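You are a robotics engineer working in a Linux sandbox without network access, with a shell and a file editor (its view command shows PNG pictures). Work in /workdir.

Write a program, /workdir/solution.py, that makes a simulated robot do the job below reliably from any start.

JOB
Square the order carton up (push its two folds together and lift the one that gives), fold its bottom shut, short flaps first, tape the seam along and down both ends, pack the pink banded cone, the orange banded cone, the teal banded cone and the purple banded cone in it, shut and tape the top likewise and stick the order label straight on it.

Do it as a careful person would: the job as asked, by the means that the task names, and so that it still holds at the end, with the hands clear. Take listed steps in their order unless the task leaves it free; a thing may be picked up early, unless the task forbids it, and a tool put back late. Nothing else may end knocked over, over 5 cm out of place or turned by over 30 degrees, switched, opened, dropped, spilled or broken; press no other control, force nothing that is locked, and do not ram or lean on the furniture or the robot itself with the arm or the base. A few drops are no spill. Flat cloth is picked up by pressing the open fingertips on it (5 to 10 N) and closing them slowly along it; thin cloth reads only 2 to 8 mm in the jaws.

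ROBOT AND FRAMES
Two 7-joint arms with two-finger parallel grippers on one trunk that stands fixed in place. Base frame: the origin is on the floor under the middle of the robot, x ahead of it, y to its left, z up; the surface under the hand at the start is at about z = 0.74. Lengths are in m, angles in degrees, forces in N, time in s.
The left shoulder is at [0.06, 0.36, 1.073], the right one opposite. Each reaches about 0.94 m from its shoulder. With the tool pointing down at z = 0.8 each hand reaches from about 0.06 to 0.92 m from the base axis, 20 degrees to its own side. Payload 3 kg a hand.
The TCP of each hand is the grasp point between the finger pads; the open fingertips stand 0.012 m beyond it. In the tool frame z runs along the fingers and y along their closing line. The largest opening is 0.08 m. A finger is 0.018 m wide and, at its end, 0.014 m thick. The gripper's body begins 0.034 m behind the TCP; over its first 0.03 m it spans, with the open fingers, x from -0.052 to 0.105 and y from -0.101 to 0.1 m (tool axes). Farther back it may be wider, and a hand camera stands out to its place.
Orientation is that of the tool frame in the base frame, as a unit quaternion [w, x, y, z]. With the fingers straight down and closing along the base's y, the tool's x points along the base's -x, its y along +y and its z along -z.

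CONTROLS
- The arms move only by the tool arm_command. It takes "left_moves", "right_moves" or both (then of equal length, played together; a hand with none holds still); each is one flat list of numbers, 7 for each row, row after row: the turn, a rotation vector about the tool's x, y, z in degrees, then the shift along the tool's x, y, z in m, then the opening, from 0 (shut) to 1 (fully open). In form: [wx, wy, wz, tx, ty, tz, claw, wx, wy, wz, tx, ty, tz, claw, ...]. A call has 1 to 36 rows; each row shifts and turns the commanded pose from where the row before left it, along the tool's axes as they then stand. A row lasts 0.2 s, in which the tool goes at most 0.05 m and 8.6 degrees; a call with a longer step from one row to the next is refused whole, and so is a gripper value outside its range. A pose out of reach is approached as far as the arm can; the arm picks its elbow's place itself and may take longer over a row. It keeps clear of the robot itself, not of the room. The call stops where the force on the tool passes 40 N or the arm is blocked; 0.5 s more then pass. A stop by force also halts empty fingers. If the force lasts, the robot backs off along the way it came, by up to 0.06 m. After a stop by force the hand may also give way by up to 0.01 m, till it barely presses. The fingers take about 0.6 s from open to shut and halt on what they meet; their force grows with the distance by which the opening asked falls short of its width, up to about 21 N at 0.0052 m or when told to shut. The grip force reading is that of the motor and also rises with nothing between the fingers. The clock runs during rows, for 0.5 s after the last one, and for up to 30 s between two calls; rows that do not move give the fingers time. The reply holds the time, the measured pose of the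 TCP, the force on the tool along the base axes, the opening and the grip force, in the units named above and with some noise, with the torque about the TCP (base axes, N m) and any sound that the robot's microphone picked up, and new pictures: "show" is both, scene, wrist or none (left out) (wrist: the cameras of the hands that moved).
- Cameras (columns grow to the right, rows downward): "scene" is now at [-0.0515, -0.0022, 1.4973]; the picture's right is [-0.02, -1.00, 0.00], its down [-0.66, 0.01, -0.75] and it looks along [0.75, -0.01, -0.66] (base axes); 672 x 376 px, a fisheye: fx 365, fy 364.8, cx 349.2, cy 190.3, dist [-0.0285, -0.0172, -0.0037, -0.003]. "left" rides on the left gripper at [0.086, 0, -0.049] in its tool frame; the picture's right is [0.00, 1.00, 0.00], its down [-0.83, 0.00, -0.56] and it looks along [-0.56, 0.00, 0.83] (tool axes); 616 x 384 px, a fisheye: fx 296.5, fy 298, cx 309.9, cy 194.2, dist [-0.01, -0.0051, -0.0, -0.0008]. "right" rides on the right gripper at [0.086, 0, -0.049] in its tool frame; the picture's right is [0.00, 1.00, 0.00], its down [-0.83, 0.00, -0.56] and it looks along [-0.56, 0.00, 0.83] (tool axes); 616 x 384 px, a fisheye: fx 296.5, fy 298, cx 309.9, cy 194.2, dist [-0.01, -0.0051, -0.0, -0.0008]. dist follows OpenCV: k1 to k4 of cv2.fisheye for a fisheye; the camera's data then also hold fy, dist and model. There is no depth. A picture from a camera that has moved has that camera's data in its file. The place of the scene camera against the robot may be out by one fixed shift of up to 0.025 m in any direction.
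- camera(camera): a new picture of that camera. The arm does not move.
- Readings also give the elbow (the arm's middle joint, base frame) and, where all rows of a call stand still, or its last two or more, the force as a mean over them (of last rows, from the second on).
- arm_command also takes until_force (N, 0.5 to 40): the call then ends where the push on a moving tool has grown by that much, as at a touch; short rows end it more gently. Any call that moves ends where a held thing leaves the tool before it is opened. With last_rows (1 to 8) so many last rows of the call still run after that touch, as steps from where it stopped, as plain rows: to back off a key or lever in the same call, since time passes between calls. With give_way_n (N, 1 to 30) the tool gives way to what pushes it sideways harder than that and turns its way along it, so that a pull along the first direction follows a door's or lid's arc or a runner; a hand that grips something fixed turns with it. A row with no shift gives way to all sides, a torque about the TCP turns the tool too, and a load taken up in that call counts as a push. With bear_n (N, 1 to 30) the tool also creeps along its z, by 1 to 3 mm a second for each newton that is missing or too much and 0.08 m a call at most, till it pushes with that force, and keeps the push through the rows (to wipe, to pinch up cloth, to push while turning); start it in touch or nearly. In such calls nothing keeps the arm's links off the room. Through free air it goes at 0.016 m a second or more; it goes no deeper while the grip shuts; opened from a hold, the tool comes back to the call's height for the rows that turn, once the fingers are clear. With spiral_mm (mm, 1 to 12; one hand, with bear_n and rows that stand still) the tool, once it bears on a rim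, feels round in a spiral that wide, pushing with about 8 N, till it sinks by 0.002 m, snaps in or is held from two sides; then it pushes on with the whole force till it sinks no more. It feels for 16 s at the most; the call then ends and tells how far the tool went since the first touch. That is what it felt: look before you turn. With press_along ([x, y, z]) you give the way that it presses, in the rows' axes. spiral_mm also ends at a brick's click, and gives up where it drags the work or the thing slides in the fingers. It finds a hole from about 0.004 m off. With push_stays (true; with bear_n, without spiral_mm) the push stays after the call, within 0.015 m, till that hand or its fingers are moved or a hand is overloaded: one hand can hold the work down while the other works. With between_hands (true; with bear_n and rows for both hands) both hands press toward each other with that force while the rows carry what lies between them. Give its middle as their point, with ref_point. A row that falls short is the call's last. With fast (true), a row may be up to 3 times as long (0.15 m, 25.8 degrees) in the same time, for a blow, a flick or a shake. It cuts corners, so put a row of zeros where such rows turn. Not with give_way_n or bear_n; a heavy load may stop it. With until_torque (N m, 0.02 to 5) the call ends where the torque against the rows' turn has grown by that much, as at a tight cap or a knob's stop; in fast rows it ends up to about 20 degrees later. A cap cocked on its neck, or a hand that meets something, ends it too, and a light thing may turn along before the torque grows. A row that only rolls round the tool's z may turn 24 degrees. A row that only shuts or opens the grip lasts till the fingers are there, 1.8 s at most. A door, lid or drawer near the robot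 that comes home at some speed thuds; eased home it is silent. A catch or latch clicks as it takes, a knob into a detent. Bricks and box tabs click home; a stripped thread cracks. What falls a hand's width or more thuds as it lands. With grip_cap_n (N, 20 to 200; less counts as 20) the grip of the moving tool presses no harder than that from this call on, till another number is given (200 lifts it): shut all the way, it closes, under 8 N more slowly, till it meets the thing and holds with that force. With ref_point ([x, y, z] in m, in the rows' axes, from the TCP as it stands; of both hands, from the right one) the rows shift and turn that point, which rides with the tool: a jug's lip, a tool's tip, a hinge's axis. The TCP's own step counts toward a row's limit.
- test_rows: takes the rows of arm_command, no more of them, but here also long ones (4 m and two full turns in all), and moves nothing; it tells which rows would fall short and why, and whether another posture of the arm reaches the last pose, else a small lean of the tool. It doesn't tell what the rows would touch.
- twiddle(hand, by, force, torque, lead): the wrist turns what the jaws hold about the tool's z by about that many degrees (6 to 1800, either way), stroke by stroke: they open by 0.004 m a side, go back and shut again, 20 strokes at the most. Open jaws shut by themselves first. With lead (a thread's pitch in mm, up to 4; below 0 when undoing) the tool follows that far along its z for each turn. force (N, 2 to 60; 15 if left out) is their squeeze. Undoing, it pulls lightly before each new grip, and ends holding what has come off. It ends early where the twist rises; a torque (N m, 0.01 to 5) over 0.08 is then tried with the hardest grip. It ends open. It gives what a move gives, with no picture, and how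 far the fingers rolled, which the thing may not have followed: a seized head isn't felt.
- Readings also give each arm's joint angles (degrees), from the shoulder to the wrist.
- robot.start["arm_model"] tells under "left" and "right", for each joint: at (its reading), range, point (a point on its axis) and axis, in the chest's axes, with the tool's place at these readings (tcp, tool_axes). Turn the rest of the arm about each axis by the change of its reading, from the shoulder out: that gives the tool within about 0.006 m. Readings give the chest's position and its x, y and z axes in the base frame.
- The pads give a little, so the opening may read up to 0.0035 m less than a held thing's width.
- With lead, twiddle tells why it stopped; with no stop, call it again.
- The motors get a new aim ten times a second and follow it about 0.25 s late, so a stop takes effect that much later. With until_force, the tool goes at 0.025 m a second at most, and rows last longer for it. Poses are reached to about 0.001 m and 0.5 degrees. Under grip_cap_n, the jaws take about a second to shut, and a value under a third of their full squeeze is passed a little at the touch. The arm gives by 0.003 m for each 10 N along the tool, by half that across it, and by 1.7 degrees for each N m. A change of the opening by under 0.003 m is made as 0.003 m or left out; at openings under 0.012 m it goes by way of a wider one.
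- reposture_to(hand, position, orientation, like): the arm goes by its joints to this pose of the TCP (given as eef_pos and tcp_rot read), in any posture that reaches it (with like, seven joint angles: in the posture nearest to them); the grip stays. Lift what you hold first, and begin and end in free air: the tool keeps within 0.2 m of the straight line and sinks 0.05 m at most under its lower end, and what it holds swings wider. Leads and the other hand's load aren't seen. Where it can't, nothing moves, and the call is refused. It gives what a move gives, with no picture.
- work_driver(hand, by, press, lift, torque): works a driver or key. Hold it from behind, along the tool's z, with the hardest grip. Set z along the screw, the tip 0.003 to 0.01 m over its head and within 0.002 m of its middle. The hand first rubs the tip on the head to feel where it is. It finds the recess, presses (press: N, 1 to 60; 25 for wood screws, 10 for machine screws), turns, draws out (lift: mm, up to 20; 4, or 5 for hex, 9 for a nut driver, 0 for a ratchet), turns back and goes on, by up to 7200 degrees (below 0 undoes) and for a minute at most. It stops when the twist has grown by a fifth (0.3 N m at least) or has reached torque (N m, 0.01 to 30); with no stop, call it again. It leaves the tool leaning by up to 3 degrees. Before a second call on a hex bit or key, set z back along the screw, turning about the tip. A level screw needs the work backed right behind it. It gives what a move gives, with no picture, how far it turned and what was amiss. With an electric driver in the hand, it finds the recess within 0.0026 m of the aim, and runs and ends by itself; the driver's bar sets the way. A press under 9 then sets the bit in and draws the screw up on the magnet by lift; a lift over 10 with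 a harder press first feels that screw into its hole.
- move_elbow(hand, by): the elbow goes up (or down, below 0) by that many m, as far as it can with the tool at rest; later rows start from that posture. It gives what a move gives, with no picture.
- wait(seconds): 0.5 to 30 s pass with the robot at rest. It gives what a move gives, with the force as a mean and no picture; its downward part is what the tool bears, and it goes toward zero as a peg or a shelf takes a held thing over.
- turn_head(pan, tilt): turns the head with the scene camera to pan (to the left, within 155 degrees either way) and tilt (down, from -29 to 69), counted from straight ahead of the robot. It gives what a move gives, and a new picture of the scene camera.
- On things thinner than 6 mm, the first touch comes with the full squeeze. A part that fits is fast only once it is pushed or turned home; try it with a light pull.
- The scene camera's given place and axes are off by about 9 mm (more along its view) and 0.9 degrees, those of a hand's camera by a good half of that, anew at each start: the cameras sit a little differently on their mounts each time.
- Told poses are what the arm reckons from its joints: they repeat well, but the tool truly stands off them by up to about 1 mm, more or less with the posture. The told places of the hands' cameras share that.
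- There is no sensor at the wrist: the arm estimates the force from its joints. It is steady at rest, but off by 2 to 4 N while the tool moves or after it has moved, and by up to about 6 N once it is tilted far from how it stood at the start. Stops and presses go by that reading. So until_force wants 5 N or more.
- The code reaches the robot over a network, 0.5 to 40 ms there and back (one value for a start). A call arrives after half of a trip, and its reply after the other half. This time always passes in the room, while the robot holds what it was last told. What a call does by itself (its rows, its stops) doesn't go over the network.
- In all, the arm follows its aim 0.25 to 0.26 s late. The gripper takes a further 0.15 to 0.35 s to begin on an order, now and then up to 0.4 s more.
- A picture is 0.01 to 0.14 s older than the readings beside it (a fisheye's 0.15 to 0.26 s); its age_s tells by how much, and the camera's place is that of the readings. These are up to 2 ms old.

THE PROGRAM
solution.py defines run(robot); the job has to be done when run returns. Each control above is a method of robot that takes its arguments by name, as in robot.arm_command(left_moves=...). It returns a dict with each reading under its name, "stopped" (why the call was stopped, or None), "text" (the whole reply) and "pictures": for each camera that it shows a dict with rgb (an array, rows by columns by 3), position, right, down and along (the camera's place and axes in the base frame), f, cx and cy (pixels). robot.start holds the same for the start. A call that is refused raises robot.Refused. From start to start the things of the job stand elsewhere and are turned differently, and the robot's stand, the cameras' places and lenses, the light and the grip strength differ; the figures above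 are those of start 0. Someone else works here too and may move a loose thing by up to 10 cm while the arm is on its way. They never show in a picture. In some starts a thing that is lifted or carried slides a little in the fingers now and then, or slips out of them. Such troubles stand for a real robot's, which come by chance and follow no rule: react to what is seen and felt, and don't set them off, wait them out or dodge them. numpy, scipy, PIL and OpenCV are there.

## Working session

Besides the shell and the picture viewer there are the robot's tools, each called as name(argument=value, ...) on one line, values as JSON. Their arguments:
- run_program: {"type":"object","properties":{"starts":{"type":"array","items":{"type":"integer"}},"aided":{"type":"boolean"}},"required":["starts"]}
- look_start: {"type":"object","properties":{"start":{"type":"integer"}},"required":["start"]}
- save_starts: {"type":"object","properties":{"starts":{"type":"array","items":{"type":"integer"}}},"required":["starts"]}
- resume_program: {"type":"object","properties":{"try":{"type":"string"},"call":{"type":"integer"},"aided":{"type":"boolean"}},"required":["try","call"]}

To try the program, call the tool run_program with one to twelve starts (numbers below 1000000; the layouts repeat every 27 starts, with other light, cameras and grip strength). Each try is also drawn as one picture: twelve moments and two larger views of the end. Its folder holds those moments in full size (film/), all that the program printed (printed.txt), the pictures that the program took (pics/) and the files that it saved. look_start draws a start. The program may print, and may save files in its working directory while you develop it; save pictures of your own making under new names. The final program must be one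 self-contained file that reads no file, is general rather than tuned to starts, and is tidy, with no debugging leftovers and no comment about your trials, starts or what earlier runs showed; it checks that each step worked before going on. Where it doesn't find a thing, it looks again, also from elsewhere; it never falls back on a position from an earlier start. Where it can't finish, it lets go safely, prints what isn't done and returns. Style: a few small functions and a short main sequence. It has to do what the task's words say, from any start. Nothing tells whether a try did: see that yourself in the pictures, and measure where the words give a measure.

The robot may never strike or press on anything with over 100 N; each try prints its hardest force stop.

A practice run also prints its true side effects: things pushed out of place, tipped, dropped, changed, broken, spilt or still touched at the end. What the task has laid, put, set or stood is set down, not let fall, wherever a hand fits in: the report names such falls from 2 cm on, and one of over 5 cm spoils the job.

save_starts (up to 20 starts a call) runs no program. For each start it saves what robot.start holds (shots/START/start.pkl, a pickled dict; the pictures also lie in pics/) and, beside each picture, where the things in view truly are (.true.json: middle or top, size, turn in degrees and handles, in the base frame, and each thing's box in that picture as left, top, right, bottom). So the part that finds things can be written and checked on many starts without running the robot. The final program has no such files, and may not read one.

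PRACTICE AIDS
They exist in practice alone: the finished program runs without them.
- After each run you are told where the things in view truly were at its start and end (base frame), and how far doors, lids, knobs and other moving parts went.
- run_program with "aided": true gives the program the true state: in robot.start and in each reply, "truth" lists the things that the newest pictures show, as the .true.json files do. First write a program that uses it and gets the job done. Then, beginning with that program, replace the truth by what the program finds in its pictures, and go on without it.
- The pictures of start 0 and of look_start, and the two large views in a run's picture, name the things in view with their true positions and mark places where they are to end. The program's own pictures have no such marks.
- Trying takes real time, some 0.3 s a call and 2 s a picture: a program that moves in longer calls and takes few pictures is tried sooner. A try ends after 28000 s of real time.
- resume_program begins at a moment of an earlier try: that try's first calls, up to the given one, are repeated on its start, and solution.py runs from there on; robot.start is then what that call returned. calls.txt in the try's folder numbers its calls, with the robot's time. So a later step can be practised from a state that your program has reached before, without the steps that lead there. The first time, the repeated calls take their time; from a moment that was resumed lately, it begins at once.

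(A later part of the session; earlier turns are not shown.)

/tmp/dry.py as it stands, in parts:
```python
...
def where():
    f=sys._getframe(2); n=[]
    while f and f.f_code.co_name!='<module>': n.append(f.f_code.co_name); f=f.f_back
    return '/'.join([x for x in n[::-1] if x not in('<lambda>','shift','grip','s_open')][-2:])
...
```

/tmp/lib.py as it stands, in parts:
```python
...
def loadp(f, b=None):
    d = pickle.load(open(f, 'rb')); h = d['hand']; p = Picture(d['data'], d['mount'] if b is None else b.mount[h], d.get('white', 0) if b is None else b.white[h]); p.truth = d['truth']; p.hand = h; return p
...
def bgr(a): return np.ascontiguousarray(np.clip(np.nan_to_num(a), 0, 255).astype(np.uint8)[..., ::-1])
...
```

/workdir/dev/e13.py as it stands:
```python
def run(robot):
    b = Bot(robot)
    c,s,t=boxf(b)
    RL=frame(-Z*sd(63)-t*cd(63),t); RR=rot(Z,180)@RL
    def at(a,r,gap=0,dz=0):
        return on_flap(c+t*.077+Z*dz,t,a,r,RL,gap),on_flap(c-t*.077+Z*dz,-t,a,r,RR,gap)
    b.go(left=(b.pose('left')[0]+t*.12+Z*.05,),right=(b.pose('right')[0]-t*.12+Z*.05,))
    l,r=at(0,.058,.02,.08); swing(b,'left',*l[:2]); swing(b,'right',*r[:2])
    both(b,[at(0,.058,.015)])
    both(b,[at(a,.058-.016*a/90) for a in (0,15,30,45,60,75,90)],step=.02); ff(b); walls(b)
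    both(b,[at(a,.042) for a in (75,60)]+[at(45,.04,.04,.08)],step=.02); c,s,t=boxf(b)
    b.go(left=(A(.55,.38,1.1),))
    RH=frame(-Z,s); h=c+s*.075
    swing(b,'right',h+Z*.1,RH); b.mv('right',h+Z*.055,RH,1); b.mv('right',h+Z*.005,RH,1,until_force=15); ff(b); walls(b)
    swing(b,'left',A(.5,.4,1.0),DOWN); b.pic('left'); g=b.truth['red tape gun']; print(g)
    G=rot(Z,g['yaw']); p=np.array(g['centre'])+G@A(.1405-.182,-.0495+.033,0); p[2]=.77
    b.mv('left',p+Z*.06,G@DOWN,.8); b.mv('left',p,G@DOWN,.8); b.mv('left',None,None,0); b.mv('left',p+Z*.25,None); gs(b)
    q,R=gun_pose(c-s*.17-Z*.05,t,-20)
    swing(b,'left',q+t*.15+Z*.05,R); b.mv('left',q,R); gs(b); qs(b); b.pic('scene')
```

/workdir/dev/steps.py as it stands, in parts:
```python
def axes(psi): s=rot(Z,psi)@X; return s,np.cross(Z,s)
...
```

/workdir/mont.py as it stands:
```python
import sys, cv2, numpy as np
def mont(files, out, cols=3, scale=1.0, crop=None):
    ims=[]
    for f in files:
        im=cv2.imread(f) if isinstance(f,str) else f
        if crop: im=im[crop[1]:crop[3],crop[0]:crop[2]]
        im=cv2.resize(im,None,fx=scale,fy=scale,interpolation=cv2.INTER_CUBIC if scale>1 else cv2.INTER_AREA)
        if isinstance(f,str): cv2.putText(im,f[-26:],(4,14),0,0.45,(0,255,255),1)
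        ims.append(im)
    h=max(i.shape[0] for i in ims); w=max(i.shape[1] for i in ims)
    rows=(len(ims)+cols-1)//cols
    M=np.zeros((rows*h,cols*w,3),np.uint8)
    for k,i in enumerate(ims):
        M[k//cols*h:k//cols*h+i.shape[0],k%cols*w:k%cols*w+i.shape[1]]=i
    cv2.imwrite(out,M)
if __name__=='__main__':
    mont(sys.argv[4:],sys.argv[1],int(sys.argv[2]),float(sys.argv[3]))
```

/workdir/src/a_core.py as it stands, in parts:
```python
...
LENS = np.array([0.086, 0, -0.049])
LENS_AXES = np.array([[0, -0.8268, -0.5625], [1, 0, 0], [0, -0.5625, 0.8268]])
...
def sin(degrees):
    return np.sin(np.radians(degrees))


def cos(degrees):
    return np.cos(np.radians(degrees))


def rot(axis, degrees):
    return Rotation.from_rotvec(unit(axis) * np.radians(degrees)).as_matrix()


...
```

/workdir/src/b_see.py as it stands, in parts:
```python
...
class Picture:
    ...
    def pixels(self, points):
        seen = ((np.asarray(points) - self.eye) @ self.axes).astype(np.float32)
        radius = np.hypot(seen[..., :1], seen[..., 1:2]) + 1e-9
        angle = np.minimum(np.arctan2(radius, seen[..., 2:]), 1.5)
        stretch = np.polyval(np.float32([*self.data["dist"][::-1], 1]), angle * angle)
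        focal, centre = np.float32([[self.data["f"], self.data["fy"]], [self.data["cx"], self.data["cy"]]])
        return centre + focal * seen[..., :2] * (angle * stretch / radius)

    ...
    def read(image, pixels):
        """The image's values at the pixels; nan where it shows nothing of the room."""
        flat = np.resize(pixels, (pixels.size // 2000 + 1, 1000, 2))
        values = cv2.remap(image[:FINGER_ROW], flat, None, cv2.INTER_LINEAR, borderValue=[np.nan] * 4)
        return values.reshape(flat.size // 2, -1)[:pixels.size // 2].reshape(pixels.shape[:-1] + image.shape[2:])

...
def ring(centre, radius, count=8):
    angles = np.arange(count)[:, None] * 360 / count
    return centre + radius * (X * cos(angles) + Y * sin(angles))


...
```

```bash
cd /workdir; ls runs | tail -15; cat /tmp/q3.py; cat /tmp/lib.py /tmp/ed.py /tmp/show.py; tail -60 runs/051_start0/log.txt | cut -c1-200
```

```text
045_start16
046_start16
047_start10
047_start12
047_start13
047_start2
047_start23
047_start25
047_start26
047_start6
048_start0
049_start0
050_start0
051_start0
052_start0
exec(open('/tmp/lib.py').read())
def held_shape(_):
    hub=vec(0.077,-0.025,0.026); up=lambda lines:[hub+l[:,[0,2,1]] for l in lines]
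    return Shape({"red":hub+ring(0*Z,.025)[:,[0,2,1]],"tape":hub+ring(0*Z,.047)[:,[0,2,1]]}, up(circle(0*Z,.038)+circle(0*Z,.055)))
ims=[]
for m,tr in zip((25,26,27,28,29),(0,3,12,19,28)):
    p=loadp(glob.glob('runs/052*/p%03d_*'%m)[0])
    d=p.data; ax=np.array([d['right'],d['down'],d['along']]).T; R=ax@LENS_AXES.T; tcp=np.array(d['position'])-R@LENS
    V=np.column_stack([R[:,0],R[:,2],-R[:,1]]); p.eye=V.T@(p.eye-tcp)+Z*TABLE; p.axes=V.T@p.axes
    f=locate([p],held_shape,Spot(0,0,15),(.02,.01,20)); print(tr,np.round(f.spot[:3],4),f[2:], 'roller',f.spot.at(.182)[:2].round(4), 'nominal',round(.182*cos(tr),4),round(.182*sin(tr),4))
    ims.append(draw(p,[(held_shape(0),f.spot)]))
cv2.imwrite('v/a.png',np.vstack([np.hstack([ims[0],ims[2]]),np.hstack([ims[3],ims[4]])]))
import pickle, glob, sys, time, os
os.chdir('/workdir'); sys.path.append('/workdir')
for f in sorted(glob.glob('/workdir/src/[a-z]_*.py')): exec(compile(open(f).read(), f, 'exec'))
np.set_printoptions(precision=4, suppress=True, linewidth=200)
from mont import mont

def loadp(f, b=None):
    d = pickle.load(open(f, 'rb')); h = d['hand']; p = Picture(d['data'], d['mount'] if b is None else b.mount[h], d.get('white', 0) if b is None else b.white[h]); p.truth = d['truth']; p.hand = h; return p
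class Fake:
    def __init__(s): s.mount = {h: np.zeros(6) for h in SIDE}; s.white = {}
def bgr(a): return np.ascontiguousarray(np.clip(np.nan_to_num(a), 0, 255).astype(np.uint8)[..., ::-1])
def draw(p, items, k=1):
    im = cv2.resize(bgr(p.data['rgb']), None, fx=k, fy=k, interpolation=cv2.INTER_CUBIC)
    for shape, spot in items:
        for l in shape.lines: cv2.polylines(im, [np.int32(((p.pixels(spot.place(l)) + .5) * k - .5) * 16)], False, (0, 255, 0), 1, cv2.LINE_AA, 4)
    return im
def ed(f,*pairs):
    s=open('/workdir/src/'+f).read()
    for a,b in zip(pairs[::2],pairs[1::2]):
        assert s.count(a)==1,(s.count(a),a)
        s=s.replace(a,b)
    open('/workdir/src/'+f,'w').write(s)
def redef(f,name,new):
    import re
    s=open('/workdir/src/'+f).read(); m=re.search(r'^( *)def %s\(.*\n(?:(?:\1 .*)?\n)*'%name,s,re.M); assert m,name
    tail=m.group(0)[len(m.group(0).rstrip('\n')):]
    open('/workdir/src/'+f,'w').write(s[:m.start()]+new.strip('\n')+tail+s[m.end():])
# usage: show.py run fitnumber [scale]  -> v/a.png
exec(open('/tmp/lib.py').read())
run=glob.glob('runs/%s*'%sys.argv[1])[0]; k=float(os.environ.get('K',1.3)); ims=[]
for n in sys.argv[2:]:
    f='%s/f%03d.pkl'%(run,int(n)); F=pickle.load(open(f,'rb')) if os.path.exists(f) else dict(pics=[int(n)],lines=[])
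    for m in F['pics'][-2:]:
        p=loadp(glob.glob('%s/p%03d_*'%(run,m))[0]); im=cv2.resize(bgr(p.data['rgb']),None,fx=k,fy=k,interpolation=cv2.INTER_CUBIC)
        for l in F['lines']: cv2.polylines(im,[np.int32(((p.pixels(l)+.5)*k-.5)*16)],False,(0,255,0),1,cv2.LINE_AA,4)
        ims.append(im[:int(320*k)])
if len(ims)%2 and len(ims)>1: ims.append(0*ims[0])
cv2.imwrite('v/a.png',np.vstack([np.hstack(ims[i:i+2]) for i in range(0,len(ims),2)]))
[356 599] seal/fold_long | l 533,65,988 e-1,0,1 a0 F-3,1,0 o80 | r 451,-32,988 e0,0,0 a0 F2,4,-3 o80 
[357 602] seal/fold_long | l 525,54,953 e0,0,4 a0 F-3,2,11 o80 | r 461,-22,952 e0,0,4 a1 F2,3,9 o80 
[358 604] seal/fold_long | l 527,54,954 e2,0,8 a0 F-3,1,18 o80 | r 463,-18,958 e-1,1,2 a0 F2,2,5 o80 
[359 606] seal/fold_long | r 521,-23,956 e-4,-4,0 a3 F2,1,2 o80 
[360 607] seal/fold_long | r 521,-23,953 e-4,-4,10 a3 F3,-1,27 o80 
[361 610] seal/fold_long | l 595,136,1074 e0,0,0 a0 F-2,1,0 o80 
[365 616] take_gun/approach | l 620,419,990 e0,0,0 a0 F-3,1,-1 o64 
  fit take_gun/approach [38] red 729,392,2.4 a0 c1.00 s0.70 guess 712,389,1.7
[368 618] take_gun/approach | l 635,422,990 e0,0,1 a0 F-3,0,0 o64 
  fit take_gun/approach [39] red 729,392,2.2 a0 c1.00 s0.71 guess 729,392,2.4
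[371 621] seal/take_gun | l 545,418,820 e-1,1,0 a0 F-2,0,2 o64 
[372 623] seal/take_gun | l 546,418,770 e0,0,0 a0 F-3,-1,2 o64 
[373 625] seal/take_gun | l 545,418,770 e0,0,0 a0 F-3,0,1 o22 
[374 627] seal/take_gun | l 547,417,1020 e1,0,0 a1 F-3,-1,-4 o22 
[378 636] seal/run_tape | l 357,131,1067 e0,0,0 a0 F-3,1,-4 o22 T0.19 
[379 637] seal/run_tape | l 364,126,1068 e0,0,0 a0 F-5,2,-4 o22 T0.27 
[380 638] run_tape/press | l 367,123,1067 e0,0,0 a0 F-6,3,-4 o22 T0.26 
[381 638] run_tape/press | l 370,120,1067 e0,0,0 a0 F-5,3,-5 o22 T0.27 
[382 639] run_tape/press | l 372,118,1067 e-1,0,0 a0 F-4,2,-4 o22 T0.18 
[383 640] run_tape/press | l 375,116,1067 e-1,0,0 a1 F-6,3,-6 o22 T-0.08 
[384 640] run_tape/press | l 376,115,1067 e-1,0,0 a1 F-7,4,-5 o22 T-0.30 
[385 641] run_tape/press | l 377,114,1067 e-1,0,0 a1 F-8,4,-5 o22 T-0.34 
[386 642] run_tape/press | l 377,113,1067 e-1,0,0 a1 F-9,5,-6 o22 T-0.37 
[387 643] run_tape/press | l 377,113,1067 e-2,1,0 a1 F-9,5,-6 o22 T-0.36 
[388 643] run_tape/press | l 378,113,1067 e-1,0,0 a1 F-10,5,-6 o22 T-0.44 
[389 650] seal/run_tape | l 442,59,1138 e0,0,0 a0 F-6,4,-5 o22 T0.16 
[390 650] run_tape/press | l 442,60,1136 e1,0,1 a0 F-5,3,-6 o22 T0.10 
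[391 651] run_tape/press | l 442,60,1132 e0,0,0 a0 F-3,4,-5 o22 T0.27 
[392 652] run_tape/press | l 442,60,1130 e0,0,0 a0 F-4,2,-4 o22 T0.28 
[393 652] run_tape/press | l 442,59,1129 e0,0,0 a0 F-4,2,-4 o22 T0.35 
[394 653] run_tape/press | l 442,59,1126 e0,0,0 a0 F-4,3,-4 o22 T0.33 
[395 654] run_tape/press | l 442,60,1125 e0,0,1 a0 F-4,2,-4 o22 T0.28 
[396 655] run_tape/press | l 442,59,1123 e0,0,1 a0 F-4,2,-5 o22 T0.28 
[397 656] seal/run_tape | l 455,47,1123 e0,0,1 a0 F-5,3,-5 o22 T0.30 
[398 657] seal/run_tape | r 450,-34,971 e0,0,-3 a3 F12,-2,-2 o80 
[399 659] seal/run_tape | r 450,-32,954 e0,2,11 a4 F2,-2,4 o80 STOP stopped in row 4 (right hand): the force on the tool passed its limit 
[400 666] seal/run_tape | l 647,-117,1095 e0,-1,-2 a1 F-3,2,1 o25 T-0.25 
[401 668] seal/run_tape | l 657,-124,1088 e-18,15,63 a5 F-5,3,1 o25 T-0.30 !q18,77,17,22,71,106,-51 
[402 669] seal/run_tape | l 624,-97,1111 e-20,16,60 a5 F-2,0,6 o27 T-0.63 !q11,51,17,62,71,102,-81 
[403 671] seal/run_tape | l 647,-116,1103 e-19,16,62 a5 F-5,2,1 o27 T-0.44 !q14,62,18,45,71,103,-71 
[404 676] seal/run_tape | l 564,167,1227 e-28,26,38 a5 F-4,1,-5 o22 T0.28 !q-13,22,14,91,68,125,-122 
[405 677] seal/run_tape | r 450,-34,1013 e0,0,-1 a0 F0,2,-4 o80 
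[406 678] fly/clear | l 564,166,1227 e64,-104,47 a6 F-5,2,-5 o22 !q-13,22,14,91,68,125,-123 | r 450,-34,1120 e-50,237,-59 a0 F2,2,-4 o80 !q-64,14,110,114,164,-33,-176 
[409 684] seal/put_gun | l 546,418,800 e0,0,0 a1 F-4,0,0 o22 
[410 686] seal/put_gun | l 547,418,776 e1,0,8 a0 F-2,1,1 o22 STOP stopped in row 1 (left hand): the force on the tool changed by as much
[411 687] seal/put_gun | l 546,418,776 e-1,0,0 a0 F-1,0,0 o64 
[412 688] seal/put_gun | l 545,418,876 e-2,0,0 a0 F-2,0,-1 o64 
[413 691] fly/clear | l 498,270,1180 e-2,-1,0 a0 F-3,1,1 o64 | r 450,-33,1120 e-50,237,-60 a0 F2,3,-3 o80 !q-64,14,110,114,164,-33,-176 
  fit flap_angle/look [40, 41] card 445,11,-65.0 a53 c0.74 s0.60 guess 493,16,-40.4 true 446,14,114.8 bbf=53 bw=90 fbf=53 lbf=87 lw=90 rbf=87 rw=90
  fit flap_angle/look [42, 43] card 446,11,-64.6 a53 c0.86 s0.52 guess 445,11,-65.0 true 446,14,114.8 bbf=53 bw=90 fbf=53 lbf=87 lw=90 rbf=87 rw=90
on.py", line 1288, in <lambda>
    ('bottom', lambda r: seal(r, INVERTED, 0, 0)), ('flip', turn_over), ('splay', splay), ('pack', lambda r: [pack(r, c, p) for c, p in zip(CONES, PLACES)]),
                         ~~~~^^^^^^^^^^^^^^^^^^^
  File "solution.py", line 1140, in seal
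    for _ in attempts("the seam could not be taped"):
             ~~~~~~~~^^^^^^^^^^^^^^^^^^^^^^^^^^^^^^^
  File "solution.py", line 847, in attempts
    raise Failed(what)
<run_path>.Failed: the seam could not be taped
```

```bash
cd /workdir; cat dev/steps.py | head -250; ls dev
```

```text
def axes(psi): s=rot(Z,psi)@X; return s,np.cross(Z,s)
def short_flaps(b,c,s,c2=None,s2=None,a0=0):
    def at(c,s,a,gap=0,dz=0):
        t=np.cross(Z,s); r=np.interp(a,(0,90,170),(.058,.04,.033))
        RL=rot(t,5)@frame(-Z,t*cd(20)+s*sd(20)); RR=rot(Z,180)@RL
        return on_flap(c+s*.107+Z*(dz-.004),s,a,r,RL,gap,1),on_flap(c-s*.107+Z*(dz-.004),-s,a,r,RR,gap,1)
    l,r=at(c,s,0,.015,.06); swing(b,'left',*l[:2]); swing(b,'right',*r[:2])
    both(b,[at(c,s,0,.015,.06),at(c,s,0,.015)])
    both(b,[at(c,s,a) for a in (0,15,30,45,60,75,90,105,120,135,145)],step=.02)
    if c2 is not None:
        both(b,[at(c+(c2-c)*k,unit(s+(s2-s)*k),145) for k in (.25,.5,.75,1)],step=.02,turn=3); c,s=c2,s2
    both(b,[at(c,s,155)]); walls(b)
    both(b,[at(c,s,a) for a in (140,120,90)]+[at(c,s,90,.08)],step=.02)
def long_flaps(b,c,s):
    t=np.cross(Z,s); RL=frame(-Z*sd(63)-t*cd(63),t); RR=rot(Z,180)@RL
    def at(a,r,gap=0,dz=0): return on_flap(c+t*.077+Z*dz,t,a,r,RL,gap),on_flap(c-t*.077+Z*dz,-t,a,r,RR,gap)
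    b.go(left=(b.pose('left')[0]+t*.12+Z*.05,),right=(b.pose('right')[0]-t*.12+Z*.05,))
    l,r=at(0,.058,.02,.08); swing(b,'left',*l[:2]); swing(b,'right',*r[:2])
    both(b,[at(0,.058,.015)])
    both(b,[at(a,.058-.016*a/90) for a in (0,15,30,45,60,75,90)]+[at(90,.042,-.008)],step=.02); ff(b); walls(b)
    both(b,[at(a,.042) for a in (75,60)]+[at(45,.04,.04,.08)],step=.02)
def holder(c,s,sh,dz,kap=55,lam=48):
    d=rot(Z,kap)@s; R=frame(d*sd(lam)-Z*cd(lam),d); return tip(c+s*sh+Z*(.002+.009*sd(lam)+dz)+d*.009*cd(lam),R,1)
def flip(b,c,s,c2=None,s2=None,grip=.007):
    t=np.cross(Z,s); c2=c if c2 is None else c2; s2=s if s2 is None else s2
    def at(ph,z,gap=-grip,k=0):
        cc=c+(c2-c)*k; ss=unit(s+(s2-s)*k); t=np.cross(Z,ss); out=[]
        for o in (t,-t):
            tau=np.interp(ph,(0,40,120,180),(15,0,0,-35)); R=rot(t,ph)@frame(-o*cd(tau)-Z*sd(tau),-Z)
            out.append(tip(A(cc[0],cc[1],z)+o*(.079+.009*abs(sd(tau))+gap),R,1))
        return out
    l,r=at(0,1.05,.04); swing(b,'left',*l[:2],like=[14,16,0,133,95,45,-141]); swing(b,'right',*r[:2],like=[19,35,0,102,66,64,-131])
    both(b,[at(0,1.05,.04),at(0,.895,.02)]); both(b,[at(0,.895)],step=.005); ff(b); walls(b)
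    both(b,[at(0,.93)],step=.01); ff(b); walls(b)
    both(b,[at(ph,np.interp(ph,(0,30,150,180),(.93,.98,.98,.9)),k=ph/180) for ph in range(15,91,15)]); ff(b); walls(b)
    both(b,[at(ph,np.interp(ph,(0,30,150,180),(.93,.98,.98,.9)),k=ph/180) for ph in range(105,181,15)]); ff(b); walls(b)
    both(b,[at(180,.81,k=1)],step=.02); both(b,[at(180,.793,k=1)],step=.005); ff(b); walls(b)
    both(b,[at(180,.793,.02,k=1)],step=.005); both(b,[at(180,1.05,.05,k=1)]); walls(b)
def in_flap(hinge,out,a,r,R,gap=0,finger=0):
    d=Z*cd(a)+out*sd(a); n=-out*cd(a)+Z*sd(a)
    p=hinge+r*d+n*(.002+gap+abs(n@R[:,0])*.009+abs(n@R[:,1])*.007)
    return p-.012*R[:,2]+finger*.047*R[:,1]*np.sign(R[:,1]@out),R,1
def splay(b,c,s):
    t=np.cross(Z,s); RL=frame(-Z*cd(15)-t*sd(15),t); RR=rot(Z,180)@RL
    def at(a,gap=0,dz=0): return in_flap(c+t*.077+Z*dz,t,a,.058,RL,gap),in_flap(c-t*.077+Z*dz,-t,a,.058,RR,gap)
    l,r=at(0,.0,.07); swing(b,'left',*l[:2]); swing(b,'right',*r[:2]); both(b,[at(0,.004,.07),at(0,.004)],step=.02)
    both(b,[at(a) for a in range(15,106,15)],step=.02); ff(b); walls(b)
    both(b,[at(a) for a in (90,70)]+[at(50,.01,.1)],step=.02); walls(b)
    RL=rot(t,5)@frame(-Z,t*cd(20)+s*sd(20)); RR=rot(Z,180)@RL
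    def at(a,gap=0,dz=0): return in_flap(c+s*.107+Z*(dz-.004),s,a,.058,RL,gap,1),in_flap(c-s*.107+Z*(dz-.004),-s,a,.058,RR,gap,1)
    b.go(left=(b.aim['left'][0]+t*.1,),right=(b.aim['right'][0]-t*.1,))
    l,r=at(0,.01,.07); swing(b,'left',*l[:2]); swing(b,'right',*r[:2]); both(b,[at(0,.01,.07),at(0,.01)],step=.02)
    both(b,[at(a) for a in range(15,106,15)],step=.02); ff(b); walls(b)
    both(b,[at(a) for a in (90,70)]+[at(50,.01,.1)],step=.02); walls(b)
def pack(b,c,s,name,ds,dt):
    t=np.cross(Z,s); p=np.array(b.truth[name]['centre']); p[2]=.826
    R=rot(s,-(5-dt*333))@frame(-Z,-t)
    swing(b,'right',p+Z*.17,R); b.mv('right',p+Z*.06,R,.8); b.mv('right',p,R,step=.02); b.mv('right',None,None,0)
    Q=rot(t,-7*np.sign(ds)); g=A(c[0],c[1],.748)+s*ds+t*dt+Q@Z*.086
    b.go(right=[(p+Z*.2,R),(g+Z*.2,Q@R)]); b.mv('right',g+Z*.03); b.mv('right',g,step=.005); ff(b); walls(b)
    b.mv('right',None,None,.56); b.mv('right',g+Z*.15,show='wrist'); walls(b); b.tr(name)

def splay_short(b,c,s):
    t=np.cross(Z,s); RL=rot(t,5)@frame(-Z,t*cd(20)+s*sd(20)); RR=rot(Z,180)@RL
    def at(a,gap=0,dz=0): return in_flap(c+s*.107+Z*(dz-.004),s,a,.058,RL,gap,1),in_flap(c-s*.107+Z*(dz-.004),-s,a,.058,RR,gap,1)
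    l,r=at(0,.01,.07); swing(b,'left',*l[:2]); swing(b,'right',*r[:2]); both(b,[at(0,.01,.07),at(0,.01)],step=.02)
    both(b,[at(a) for a in range(15,61,15)],step=.02); ff(b); walls(b)
    both(b,[at(a) for a in (40,20)]+[at(20,.01,.08)],step=.02); walls(b)
def out_flap(hinge,out,a,r,R,gap=0,finger=0):
    lean=np.degrees(np.arcsin(-R[:,2]@out))
    return on_flap(hinge,out,a,r,R,gap+(.075-r)*np.tan(np.radians(max(0,-a-lean))),finger)
def close_short(b,c,s,a0):
    t=np.cross(Z,s); RL=rot(t,5)@frame(-Z,t*cd(20)+s*sd(20)); RR=rot(Z,180)@RL
    def at(a,gap=0,dz=0):
        r=np.interp(a,(0,90,170),(.058,.04,.033))
        return out_flap(c+s*.107+Z*(dz-.004),s,a,r,RL,gap,1),out_flap(c-s*.107+Z*(dz-.004),-s,a,r,RR,gap,1)
    l,r=at(a0,.012,.06); swing(b,'left',*l[:2]); swing(b,'right',*r[:2])
    both(b,[at(a0,.012,.06),at(a0,.012)])
    both(b,[at(a) for a in np.linspace(a0,160,14)],step=.02); ff(b); walls(b); both(b,[at(170)]); ff(b); walls(b)
    both(b,[at(a) for a in (140,120,90)]+[at(90,.1)],step=.02); walls(b)

F180=rot(Z,180)
def pin(c,s,sh,tt,kap,lam,dz=0):
    t=np.cross(Z,s); d=rot(Z,kap)@s; R=frame(d*sd(lam)-Z*cd(lam),-d); return tip(c+s*sh+t*tt+Z*(.002+.009*sd(lam)+dz),R,1)
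def close_long(b,c,s,a0):
    t=np.cross(Z,s); RL=frame(-Z*sd(63)-t*cd(63),t); RR=rot(Z,180)@RL
    def at(a,gap=0,dz=0):
        r=np.interp(a,(0,90),(.058,.038))
        return out_flap(c+t*.077+Z*dz,t,a,r,RL,gap),out_flap(c-t*.077+Z*dz,-t,a,r,RR,gap)
    b.go(left=(b.pose('left')[0]+t*.12+Z*.05,),right=(b.pose('right')[0]-t*.12+Z*.05,))
    l,r=at(a0,.015); swing(b,'left',l[0]-l[1][:,2]*.11,l[1]); swing(b,'right',r[0]-r[1][:,2]*.11,r[1])
    both(b,[at(a0,.015)])
    both(b,[at(a) for a in np.linspace(a0,90,12)]+[at(90,-.004)],step=.02); ff(b); walls(b); assert b.truth['order carton front top flap']['now']>85
    b.go(left=pin(c,s,0,.043,-90,38,-.008),right=pin(c,s,0,-.039,90,30,.002),step=.01); ff(b); walls(b)
    b.go(right=[pin(c,s,.045,-.02,100,30,.002),pin(c,s,.045,0,115,30,.002)],step=.01,turn=4); ff(b); walls(b)
    b.mv('right',*pin(c,s,.045,0,115,30,-.011),step=.005); ff(b)
    b.go(left=[pin(c,s,0,.06,-90,38,.03),pin(c,s,0,.15,-90,38,.12)]); ff(b); walls(b)
def tape(b,c,s,near=-8,far=52):
    t=np.cross(Z,s)
    def g(x,z,l,y=0): p,R=gun_pose(c+s*x+t*y+Z*z,t,l); return p,R@F180
    swing(b,'left',*g(-.02,.06,0,.16))
    b.go(left=[g(-.06,.04,0,.04),g(-.135,.03,near),g(-.135,-.055,near)]); b.mv('left',*g(-.113,-.055,near),step=.005); gs(b); qs(b)
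    b.mv('left',*g(-.113,-.005,near),step=.005); gs(b)
    b.go(left=[g(-.104-.009*cd(a),-.001+.010*sd(a),near) for a in (30,60,90)]+[g(-.07,.009,near)],step=.005); gs(b); walls(b)
    p=b.aim['right'][0]; b.go(right=[(p+Z*.025,),pin(c,s,0,-.058,90,38,.02)]); walls(b); b.mv('right',*pin(c,s,0,-.058,90,38,-.011),step=.01); ff(b); qs(b)
    b.go(left=[g(0,.010,15),g(.09,.010,35),g(.105,.010,42)],step=.008); gs(b); walls(b)
    b.go(left=[g(.105+.010*sd(a),.010*cd(a),42+(far-42)*a/90) for a in (30,60,90)]+[g(.116,-.055,far)],step=.005); gs(b); qs(b); walls(b)
    b.mv('left',*g(.116,-.055,36),turn=3); gs(b)
    b.mv('left',*g(.135,-.055,40),step=.005); gs(b)
    b.mv('left',*g(.135,.05,25),step=.01); gs(b); walls(b)
    b.mv('right',*pin(c,s,0,-.09,90,38,.08))
base.py
dbg.py
e1.py
e10.py
e11.py
e12.py
e13.py
e14.py
e15.py
e16.py
e17.py
e18.py
e19.py
e2.py
e20.py
e21.py
e22.py
e23.py
e24.py
e25.py
e26.py
e27.py
e28.py
e29.py
e3.py
e4.py
e5.py
e6.py
e7.py
e8.py
e9.py
kin.py
off.py
s1.py
s2.py
s3.py
start.py
steps.py
```

```bash
cd /workdir; python3 /tmp/q3.py; ls runs/052_start0 runs/052_start0/film; cat runs/052_start0/log.txt | cut -c1-220 | tail -30
```

```text
0 [-0.0197 -0.0087 34.8535] (np.float64(0.7), np.float64(0.3521711031595866)) roller [0.1297 0.0953] nominal 0.182 0.0
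3 [-0.02    0.01   34.9962] (np.float64(0.6341183866773332), np.float64(0.2953016493055556)) roller [0.1291 0.1144] nominal 0.1818 0.0095
12 [-0.0099  0.0036 20.3478] (np.float64(0.7196325957775116), np.float64(0.5942035675048828)) roller [0.1608 0.0669] nominal 0.178 0.0378
19 [ 0.0011 -0.0068 25.3982] (np.float64(0.9176613807678222), np.float64(0.8744153181711832)) roller [0.1655 0.0712] nominal 0.1721 0.0593
28 [ 0.0027 -0.0019 30.0277] (np.float64(0.9), np.float64(0.7919460932413737)) roller [0.1603 0.0892] nominal 0.1607 0.0854
runs/052_start0:
calls.txt
film
film.png
log.txt
p025_s_x.see_left.pkl
p026_s_x.see_left.pkl
p027_s_x.see_left.pkl
p028_s_x.see_left.pkl
p029_s_x.see_left.pkl
pics
printed.txt
solution.py
st_bottom.pkl

runs/052_start0/film:
00_258s.png
01_272s.png
02_287s.png
03_302s.png
04_318s.png
05_337s.png
06_362s.png
07_364s.png
08_366s.png
09_370s.png
10_373s.png
11_373s.png
===== bottom after call 178
[{'name': 'red tape gun', 'centre': [0.549, 0.435, 0.769], 'size': [0.307, 0.125, 0.058], 'yaw': 1.0, 'tilt': 0, 'foot_top_z': [0.74, 0.798], 'handles': [[0.456, 0.417, 0.769]]}] [-0.31, -0.68, -0.11] 21.5 [0.5087 0.4171
[181 363] s_x | l 508,417,779 e-1,0,-2 a1 F-4,0,-4 o22 
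[{'name': 'red tape gun', 'centre': [0.549, 0.435, 0.776], 'size': [0.307, 0.125, 0.058], 'yaw': 1.0, 'tilt': 3, 'foot_top_z': [0.739, 0.812], 'handles': [[0.456, 0.416, 0.78]]}] [-0.13, -0.14, -0.08] 21.1 [0.5084 0.417 
[184 365] s_x | l 508,417,810 e0,0,0 a1 F-2,1,-4 o22 
[{'name': 'red tape gun', 'centre': [0.548, 0.435, 0.799], 'size': [0.307, 0.125, 0.058], 'yaw': 1.0, 'tilt': 12, 'foot_top_z': [0.738, 0.86], 'handles': [[0.457, 0.416, 0.819]]}] [-0.28, -0.04, 0.07] 21.1 [0.5086 0.4168
[187 369] s_x | l 508,417,910 e0,0,0 a1 F-2,0,-6 o22 
[{'name': 'red tape gun', 'centre': [0.547, 0.435, 0.895], 'size': [0.307, 0.125, 0.058], 'yaw': 1.0, 'tilt': 19, 'foot_top_z': [0.817, 0.973], 'handles': [[0.459, 0.417, 0.925]]}] [-0.25, -0.01, 0.01] 20.6 [0.5086 0.416
[190 372] s_x | l 508,417,1010 e0,0,0 a1 F-3,-2,-4 o22 
[{'name': 'red tape gun', 'centre': [0.543, 0.436, 0.988], 'size': [0.307, 0.125, 0.058], 'yaw': 1.0, 'tilt': 28, 'foot_top_z': [0.89, 1.086], 'handles': [[0.461, 0.416, 1.032]]}] [-0.04, -0.11, -0.02] 20.8 [0.5082 0.417
```

View /workdir/v/a.png

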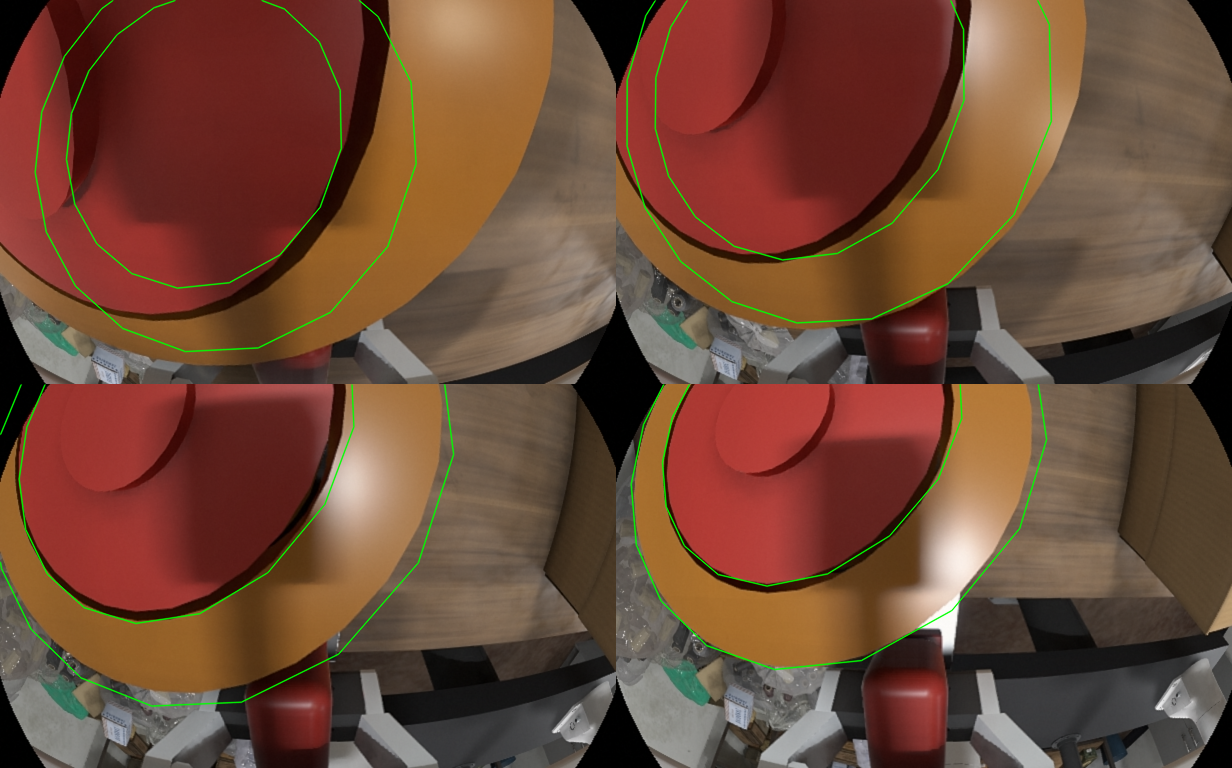

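```bash
cd /workdir; grep -n "gun" dev/base.py dev/s*.py dev/e2[0-9].py dev/e1[0-9].py | cut -c1-260 | head -50
```

```text
dev/s2.py:6:for S,col in ((spheres(L,ql,1,.022),(0,0,255)),(spheres(R_,qr,1,.01),(255,0,0)),(gun_spheres(p,R),(0,160,0))):
dev/s3.py:9:        P=[gun_pose(c-s*.122-Z*.055,t,ln),gun_pose(c-s*.09+Z*.015,t,ln)]
dev/s3.py:10:        G[ln]=[(spheres(L,q,-1,.022),gun_spheres(*p),margin(L,q),e) for (q,e),p in zip(chain(L,P),P)]
dev/steps.py:100:    def g(x,z,l,y=0): p,R=gun_pose(c+s*x+t*y+Z*z,t,l); return p,R@F180
dev/e22.py:20:    b.mv('left',*gun_pose(c+t*.2+Z*.08,t,0)); swing(b,'left',p+Z*.25,G@DOWN); b.mv('left',p+Z*.02,G@DOWN); b.mv('left',p,G@DOWN,step=.005); b.mv('left',None,None,.8); b.mv('left',p+Z*.25,None,1); walls(b)
dev/e23.py:13:    b.mv('left',*gun_pose(c+t*.2+Z*.08,t,0)); swing(b,'left',p+Z*.25,G@DOWN); b.mv('left',p+Z*.02,G@DOWN); b.mv('left',p,G@DOWN,step=.005); b.mv('left',None,None,.8); b.mv('left',p+Z*.25,None,1); walls(b)
dev/e24.py:9:    q,R=gun_pose(c+t*.17+Z*.08,t,0); b.mv('left',q,R@F180); swing(b,'left',p+Z*.25,G,like=[0,0,0,125,0,55,-178]); b.mv('left',p+Z*.02,G); b.mv('left',p,G,step=.005); b.mv('left',None,None,.8); b.mv('left',p+Z*.25,None,1); walls(b)
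dev/e25.py:3:    def g(x,z,l,y=0): p,R=gun_pose(c+s*x+t*y+Z*z,t,l); return p,R@F180
dev/e26.py:6:    q,R=gun_pose(c+t*.17+Z*.08,t,0); b.mv('left',q,R@F180); swing(b,'left',p+Z*.25,G,like=[0,0,0,125,0,55,-178]); b.mv('left',p+Z*.02,G); b.mv('left',p,G,step=.005); b.mv('left',None,None,.8); b.mv('left',p+Z*.25,None,1); walls(b)
dev/e27.py:3:    def g(x,z,l,y=0): p,R=gun_pose(c+s*x+t*y+Z*z,t,l); return p-R[:,0]*.0075,R@F180
dev/e13.py:15:    swing(b,'left',A(.5,.4,1.0),DOWN); b.pic('left'); g=b.truth['red tape gun']; print(g)
dev/e13.py:18:    q,R=gun_pose(c-s*.17-Z*.05,t,-20)
dev/e14.py:11:    swing(b,'left',*gun_pose(c-s*.06+t*.17+Z*.03,t,0))
dev/e14.py:12:    b.mv('left',*gun_pose(c-s*.14+t*.1+Z*.02,t,0)); r=b.mv('left',*gun_pose(c-s*.14-Z*.055,t,0)); gs(b); qs(b); b.pic('scene')
dev/e14.py:14:    b.mv('left',*gun_pose(c-s*.123-Z*.055,t,0),step=.01); gs(b)
dev/e14.py:15:    b.mv('left',*gun_pose(c-s*.119-Z*.055,t,0),step=.01); gs(b); b.pic('scene')
dev/e14.py:16:    b.mv('left',*gun_pose(c-s*.116-Z*.055,t,0),step=.01); gs(b)
dev/e14.py:18:        b.mv('left',*gun_pose(c-s*.116+Z*z,t,0),step=.005); gs(b); b.pic('scene')
dev/e14.py:19:    b.go(left=[gun_pose(c+(-s*.108)+(-s*cd(a)+Z*sd(a))*.011,t,0) for a in (30,60,90)],step=.005); gs(b); b.pic('scene')
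dev/e14.py:20:    b.mv('left',*gun_pose(c-s*.08+Z*.013,t,0),step=.005); gs(b); walls(b); b.tr('tape')
dev/e15.py:11:    swing(b,'left',*gun_pose(c-s*.06+t*.17+Z*.03,t,0))
dev/e15.py:12:    b.mv('left',*gun_pose(c-s*.14+t*.1+Z*.02,t,-30)); r=b.mv('left',*gun_pose(c-s*.135-Z*.055,t,-30)); gs(b); qs(b); b.pic('scene')
dev/e16.py:4:    b.mv('left',*gun_pose(c-s*.120-Z*.055,t,ln),step=.01); gs(b)
dev/e16.py:5:    b.mv('left',*gun_pose(c-s*.114-Z*.055,t,ln),step=.01); gs(b)
dev/e16.py:7:        b.mv('left',*gun_pose(c-s*.114+Z*z,t,ln),step=.005); gs(b)
dev/e16.py:8:    b.go(left=[gun_pose(c+(-s*.106)+(-s*cd(a)+Z*sd(a))*.009,t,ln) for a in (30,60,90)],step=.005); gs(b)
dev/e16.py:9:    b.mv('left',*gun_pose(c-s*.085+Z*.008,t,ln),step=.005); gs(b); walls(b)
dev/e16.py:12:    b.mv('left',*gun_pose(c-s*.04+Z*.008,t,ln),step=.01); gs(b); b.pic('right'); walls(b)
dev/e16.py:13:    b.mv('left',*gun_pose(c-s*.04+Z*.008,t,20),step=.02); gs(b); b.pic('right')
dev/e16.py:14:    b.mv('left',*gun_pose(c+s*.02+Z*.008,t,20),step=.01); gs(b); b.pic('right'); walls(b); print(list(b.truth))
dev/e17.py:4:    b.go(left=[gun_pose(c+s*x+Z*.010,t,l) for x,l in ((.05,25),(.09,35))],step=.01); gs(b)
dev/e17.py:6:    b.mv('left',*gun_pose(c+s*.105+Z*.009,t,45),step=.005); gs(b)
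dev/e17.py:7:    b.go(left=[gun_pose(c+(s*.105)+(s*sd(a)+Z*cd(a))*.009,t,45+a/7) for a in (30,60,90)],step=.005); gs(b)
dev/e17.py:9:        b.mv('left',*gun_pose(c+s*.112+Z*z,t,58),step=.005); gs(b)
dev/e17.py:12:        b.mv('left',*gun_pose(c+s*.116-Z*.06,t,l),turn=3); gs(b)
dev/e17.py:13:    b.mv('left',*gun_pose(c+s*.16-Z*.065,t,30),step=.005); gs(b)
dev/e17.py:14:    b.mv('left',*gun_pose(c+s*.17+t*.1+Z*.05,t,20),step=.02); gs(b); walls(b)
dev/e18.py:6:    b.mv('left',*gun_pose(c+t*.2+Z*.05,t,0)); swing(b,'left',p+Z*.25,G@DOWN); b.mv('left',p+Z*.02,G@DOWN); b.mv('left',p,G@DOWN,step=.005); gs(b); b.mv('left',None,None,.8); b.mv('left',p+Z*.25,None,1)
```

```bash
cd /workdir; ls runs/ | head -60 | tr '\n' ' '; ls runs/052_start0/pics | tail; tail -25 runs/052_start0/solution.py | cut -c1-250
```

```text
003_start0 004_start0 005_start16 006_start16 007_start16 008_start16 009_start16 010_start16 011_start16 012_start16 013_start16 014_start16 015_start16 016_start16 017_start16 018_start16 019_start16 020_start16 021_start16 022_start16 023_start16 024_start16 025_start16 026_start16 027_start16 028_start16 029_start16 030_start16 031_start16 032_start16 033_start16 034_start16 035_start16 036_start16 037_start16 038_start16 039_start16 040_start16 041_start16 042_start16 043_start16 044_start16 045_start16 046_start16 047_start10 047_start12 047_start13 047_start2 047_start23 047_start25 047_start26 047_start6 048_start0 049_start0 050_start0 051_start0 052_start0 266_scene.json
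266_scene.png
269_left.json
269_left.png
270_scene.json
270_scene.png
273_left.json
273_left.png
274_scene.json
274_scene.png
    s, c = _plan(self, *a); log('  plan', where(), fmt(s), 'cost %.2f here %.2f' % (c(s), c(self.spots['carton']))); return s, c
Bot.move, Bot.call, Bot.picture, locate, Room.plan = dmove, dcall, dpicture, dlocate, dplan
def dev_run(robot, steps, resume=None):
    """steps: list of (name, fn(room)); resume: (run folder, step name)"""
    if resume:
        st = pickle.load(open('/workdir/runs/%s/st_%s.pkl' % resume, 'rb')); start = dict(robot.start)
        robot.start.update({k: v for k, v in pickle.load(open('/workdir/shots/0/start.pkl', 'rb')).items() if k not in start})
    bot = Bot(robot); room = Room(bot)
    if resume:
        bot.aim, bot.claw, bot.mount, bot.white, NCALL[0], NPIC[0] = st['bot']; room.spots = {k: Spot(*v) for k, v in st['spots'].items()}; room.__dict__.update(st['more'])
        steps = steps[[n for n, _ in steps].index(resume[1]):]
    for name, fn in steps:
        pickle.dump(dict(bot=(bot.aim, bot.claw, bot.mount, bot.white, NCALL[0], NPIC[0]), spots={k: tuple(v) for k, v in room.spots.items()}, more={k: v for k, v in room.__dict__.items() if k in ('angle',)}), open('st_%s.pkl' % name, 'wb'))
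        log('=====', name, 'after call', NCALL[0])
        try: fn(room)
        except Exception as e: log(traceback.format_exc()[-500:]); print('FAILED', name, repr(e)[:100]); return
def s_x(room):
    bot = room.bot; bot.aim = {h: bot.pose(h) for h in SIDE}; bot.claw = dict(left=0, right=1); bot.pinning = 'right'
    def see():
        p = bot.picture('left'); r = bot.robot.camera(camera='scene')
        log([t for t in r['truth'] if 'gun' in t['name']], bot.reply['left_torque'], bot.reply['left_finger_force'], bot.pose('left')[0])
    see()
    for dz in (.01, .03, .1, .1):
        bot.shift({'left': Z * dz}, step=.01); see()
def run(robot): dev_run(robot, [('bottom', s_x)], ('051_start0', 'bottom'))
```

```bash
cd /workdir; cat dev/e24.py dev/e25.py dev/e26.py dev/e27.py| cut -c1-300; grep -n "def gun_pose" -A6 dev/*.py; grep -n "def gs" -A6 dev/*.py; sed -n 12,20p dev/e13.py
```

```text
def run(robot):
    b = Bot(robot); c=A(.596,.0625,.863); s,t=axes(17.7)
    close_long(b,c,s,-53); c,s,t=boxf(b,.123)
    G=rot(Z,2)@DOWN@F180; p=A(.6125,.3665,.77)
    swing(b,'left',p+Z*.2,G,like=[0,0,0,125,0,55,-178])
    b.mv('left',p+Z*.06,G,.8); b.mv('left',p,G,.8); b.mv('left',None,None,0); b.mv('left',p+Z*.25,None); gs(b)
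    tape(b,c,s)
    b.mv('right',A(.5,-.2,1.1))
    q,R=gun_pose(c+t*.17+Z*.08,t,0); b.mv('left',q,R@F180); swing(b,'left',p+Z*.25,G,like=[0,0,0,125,0,55,-178]); b.mv('left',p+Z*.02,G); b.mv('left',p,G,step=.005); b.mv('left',None,None,.8); b.mv('left',p+Z*.25,None,1); walls(b)
def run(robot):
    b = Bot(robot); b.claw={'left':0,'right':1}; c=A(.597,.066,.863); s,t=axes(18.6); b.aim['right']=pin(c,s,.045,0,115,30,-.011)[:2]
    def g(x,z,l,y=0): p,R=gun_pose(c+s*x+t*y+Z*z,t,l); return p,R@F180
    near=-8
    b.go(left=[g(-.06,.04,0,.04),g(-.135,.03,near),g(-.135,-.055,near)])
    for x in (-.125,-.122,-.119,-.116,-.113): b.mv('left',*g(x,-.055,near),step=.003)
    gs(b)
    for z in (-.045,-.035,-.025,-.015,-.005):
        b.mv('left',*g(-.113,z,near),step=.005); robot.wait(seconds=3); 
    gs(b); b.mv('left',*g(-.14,.03,-8)); b.mv('left',*g(-.02,.06,0,.16)); b.pic('scene')
def run(robot):
    b = Bot(robot); b.claw={'left':0,'right':1}; c=A(.597,.066,.863); s,t=axes(18.6); b.aim['right']=pin(c,s,.045,0,115,30,-.011)[:2]
    G=rot(Z,2)@DOWN@F180; p=A(.6125,.3665,.77)
    tape(b,c,s)
    b.mv('right',A(.5,-.2,1.1))
    q,R=gun_pose(c+t*.17+Z*.08,t,0); b.mv('left',q,R@F180); swing(b,'left',p+Z*.25,G,like=[0,0,0,125,0,55,-178]); b.mv('left',p+Z*.02,G); b.mv('left',p,G,step=.005); b.mv('left',None,None,.8); b.mv('left',p+Z*.25,None,1); walls(b)
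    swing(b,'left',*look_pose(c+s*.17+t*.14+Z*.08,c+s*.08-Z*.03,-t*.3-Z)); b.pic('left')
    b.mv('left',b.pose('left')[0]+t*.1+Z*.08)
def run(robot):
    b = Bot(robot); b.claw={'left':0,'right':1}; c=A(.597,.066,.863); s,t=axes(18.6); b.aim['right']=b.pose('right')
    def g(x,z,l,y=0): p,R=gun_pose(c+s*x+t*y+Z*z,t,l); return p-R[:,0]*.0075,R@F180
    near=-8
    b.go(left=[g(-.06,.04,0,.04),g(-.135,.03,near),g(-.135,-.055,near)]); b.mv('left',*g(-.112,-.055,near),step=.005)
    b.mv('left',*g(-.112,-.005,near),step=.005); gs(b)
    for a in (30,60,90): b.mv('left',*g(-.104-.008*cd(a),-.001+.010*sd(a),near),step=.005)
    b.mv('left',*g(-.09,.009,near),step=.005); b.mv('left',*g(-.07,.009,near),step=.005); gs(b)
    b.mv('right',b.pose('right')[0]+Z*.03); b.mv('right',b.pose('right')[0]+Z*.03-t*.15); gs(b)
    swing(b,'right',*look_pose(c-s*.02-t*.15+Z*.05,c-s*.03+Z*.0,t-Z)); b.pic('right')
    for x,z in ((-.06,.009),(-.06,.012),(-.06,.015),(-.06,.018),(-.05,.018),(-.04,.018),(-.03,.018),(-.03,.009),(0,.009),(.03,.009)):
        b.mv('left',*g(x,z,near),step=.005); robot.wait(seconds=2)
        if x in (-.05,-.03,.03): b.pic('right')
dev/dbg.py:34:def gun_pose(roller,t,lean):
dev/dbg.py-35-    R=rot(t,lean)@frame(-t,Z); return roller-R@ROLLER,R
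dev/dbg.py-36-def gs(b):
dev/dbg.py-37-    r=b.r.wait(seconds=.5); print('     F',r['left_force'],'T',r['left_torque'],r['left_opening'],'R',r['right_force'])
dev/dbg.py:36:def gs(b):
dev/dbg.py-37-    r=b.r.wait(seconds=.5); print('     F',r['left_force'],'T',r['left_torque'],r['left_opening'],'R',r['right_force'])
    b.go(left=(A(.55,.38,1.1),))
    RH=frame(-Z,s); h=c+s*.075
    swing(b,'right',h+Z*.1,RH); b.mv('right',h+Z*.055,RH,1); b.mv('right',h+Z*.005,RH,1,until_force=15); ff(b); walls(b)
    swing(b,'left',A(.5,.4,1.0),DOWN); b.pic('left'); g=b.truth['red tape gun']; print(g)
    G=rot(Z,g['yaw']); p=np.array(g['centre'])+G@A(.1405-.182,-.0495+.033,0); p[2]=.77
    b.mv('left',p+Z*.06,G@DOWN,.8); b.mv('left',p,G@DOWN,.8); b.mv('left',None,None,0); b.mv('left',p+Z*.25,None); gs(b)
    q,R=gun_pose(c-s*.17-Z*.05,t,-20)
    swing(b,'left',q+t*.15+Z*.05,R); b.mv('left',q,R); gs(b); qs(b); b.pic('scene')
```

```bash
cd /workdir; cat > /tmp/q4.py <<'E'
exec(open('/tmp/lib.py').read())
def rays(p,uv):
    d=p.data; xy=(uv-[d['cx'],d['cy']])/[d['f'],d['fy']]; rd=np.linalg.norm(xy,axis=1); th=rd.copy()
    for _ in range(8): th=rd/np.polyval([*d['dist'][::-1],1],th*th)
    return np.column_stack([xy/rd[:,None]*np.sin(th)[:,None],np.cos(th)])@p.axes.T
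D=[];ims=[]
for m,tr in zip((25,26,27,28,29),(0,3,12,19,28)):
    p=loadp(glob.glob('runs/052*/p%03d_*'%m)[0])
    d=p.data; ax=np.array([d['right'],d['down'],d['along']]).T; R=ax@LENS_AXES.T; tcp=np.array(d['position'])-R@LENS
    p.eye=R.T@(p.eye-tcp); p.axes=R.T@p.axes
    rgb=np.asarray(d['rgb']).astype(float); r,g,b=np.moveaxis(rgb,-1,0)
    tape=(g/(r+1)>.45)&(g/(r+1)<.8)&(b/(g+1)<.5)&(r>50)
    lab,n=ndimage.label(ndimage.binary_opening(tape,iterations=2)); k=np.argmax(np.bincount(lab.ravel())[1:])+1; tape=lab==k
    edge=tape&~ndimage.binary_erosion(tape); v,u=np.nonzero(edge); ok=(v>3)&(v<380)&(u>12)&(u<600); uv=np.column_stack([u,v])[ok].astype(float)
    D.append((p,rays(p,uv),uv,tr))
def res(x,full=False):
    out=[]
    for i,(p,r,uv,tr) in enumerate(D):
        G=rot(Y,-(x[5+i] if i else 0))   # gun frame in tool frame
        e=G.T@p.eye; rr=r@G; q=e+rr*((x[2]-e[2])/rr[:,2])[:,None]; rad=np.linalg.norm(q[:,:2]-x[:2],axis=1)
        out.append(np.where(rad<(x[3]+x[4])/2,rad-x[3],rad-x[4])*1000)
    return out if full else np.concatenate(out)
x=np.array([.077,-.027,-.025,.038,.054,0,3,12,19,28.])
for s in (3,1,.4): x=optimize.least_squares(res,x,loss='cauchy',f_scale=s,x_scale=[.001]*5+[1]*5).x; print(x,[np.round(np.median(np.abs(o)),2) for o in res(x,1)], D[0][0].eye)
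for i,(p,r,uv,tr) in enumerate(D):
    im=bgr(p.data['rgb']); G=rot(Y,-(x[5+i] if i else 0))
    for rad in x[3:5]: cv2.polylines(im,[np.int32(p.pixels(ring(x[:3],rad,90)@G.T)*16)],True,(0,255,0),1,cv2.LINE_AA,4)
    ims.append(im)
cv2.imwrite('v/a.png',np.vstack([np.hstack([ims[0],ims[2]]),np.hstack([ims[3],ims[4]])]))
E
python3 /tmp/q4.py
```

```text
[   0.0768   -0.0258   -0.0249    0.0366    0.0503 -103.488     2.1558   10.9622   17.5596   26.8105] [np.float64(0.9), np.float64(0.8), np.float64(0.65), np.float64(0.58), np.float64(0.81)] [ 0.0791  0.0046 -0.046 ]
[   0.0776   -0.0274   -0.0243    0.0383    0.0532 4437.4424    2.21     11.8767   18.9283   28.5171] [np.float64(0.56), np.float64(0.52), np.float64(0.44), np.float64(0.28), np.float64(0.41)] [ 0.0791  0.0046 -0.046 ]
[    0.0776    -0.0274    -0.0244     0.0381     0.0532 79898.8321     2.2129    11.8607    18.8277    28.2794] [np.float64(0.46), np.float64(0.45), np.float64(0.39), np.float64(0.25), np.float64(0.37)] [ 0.0791  0.0046 -0.046 ]
```

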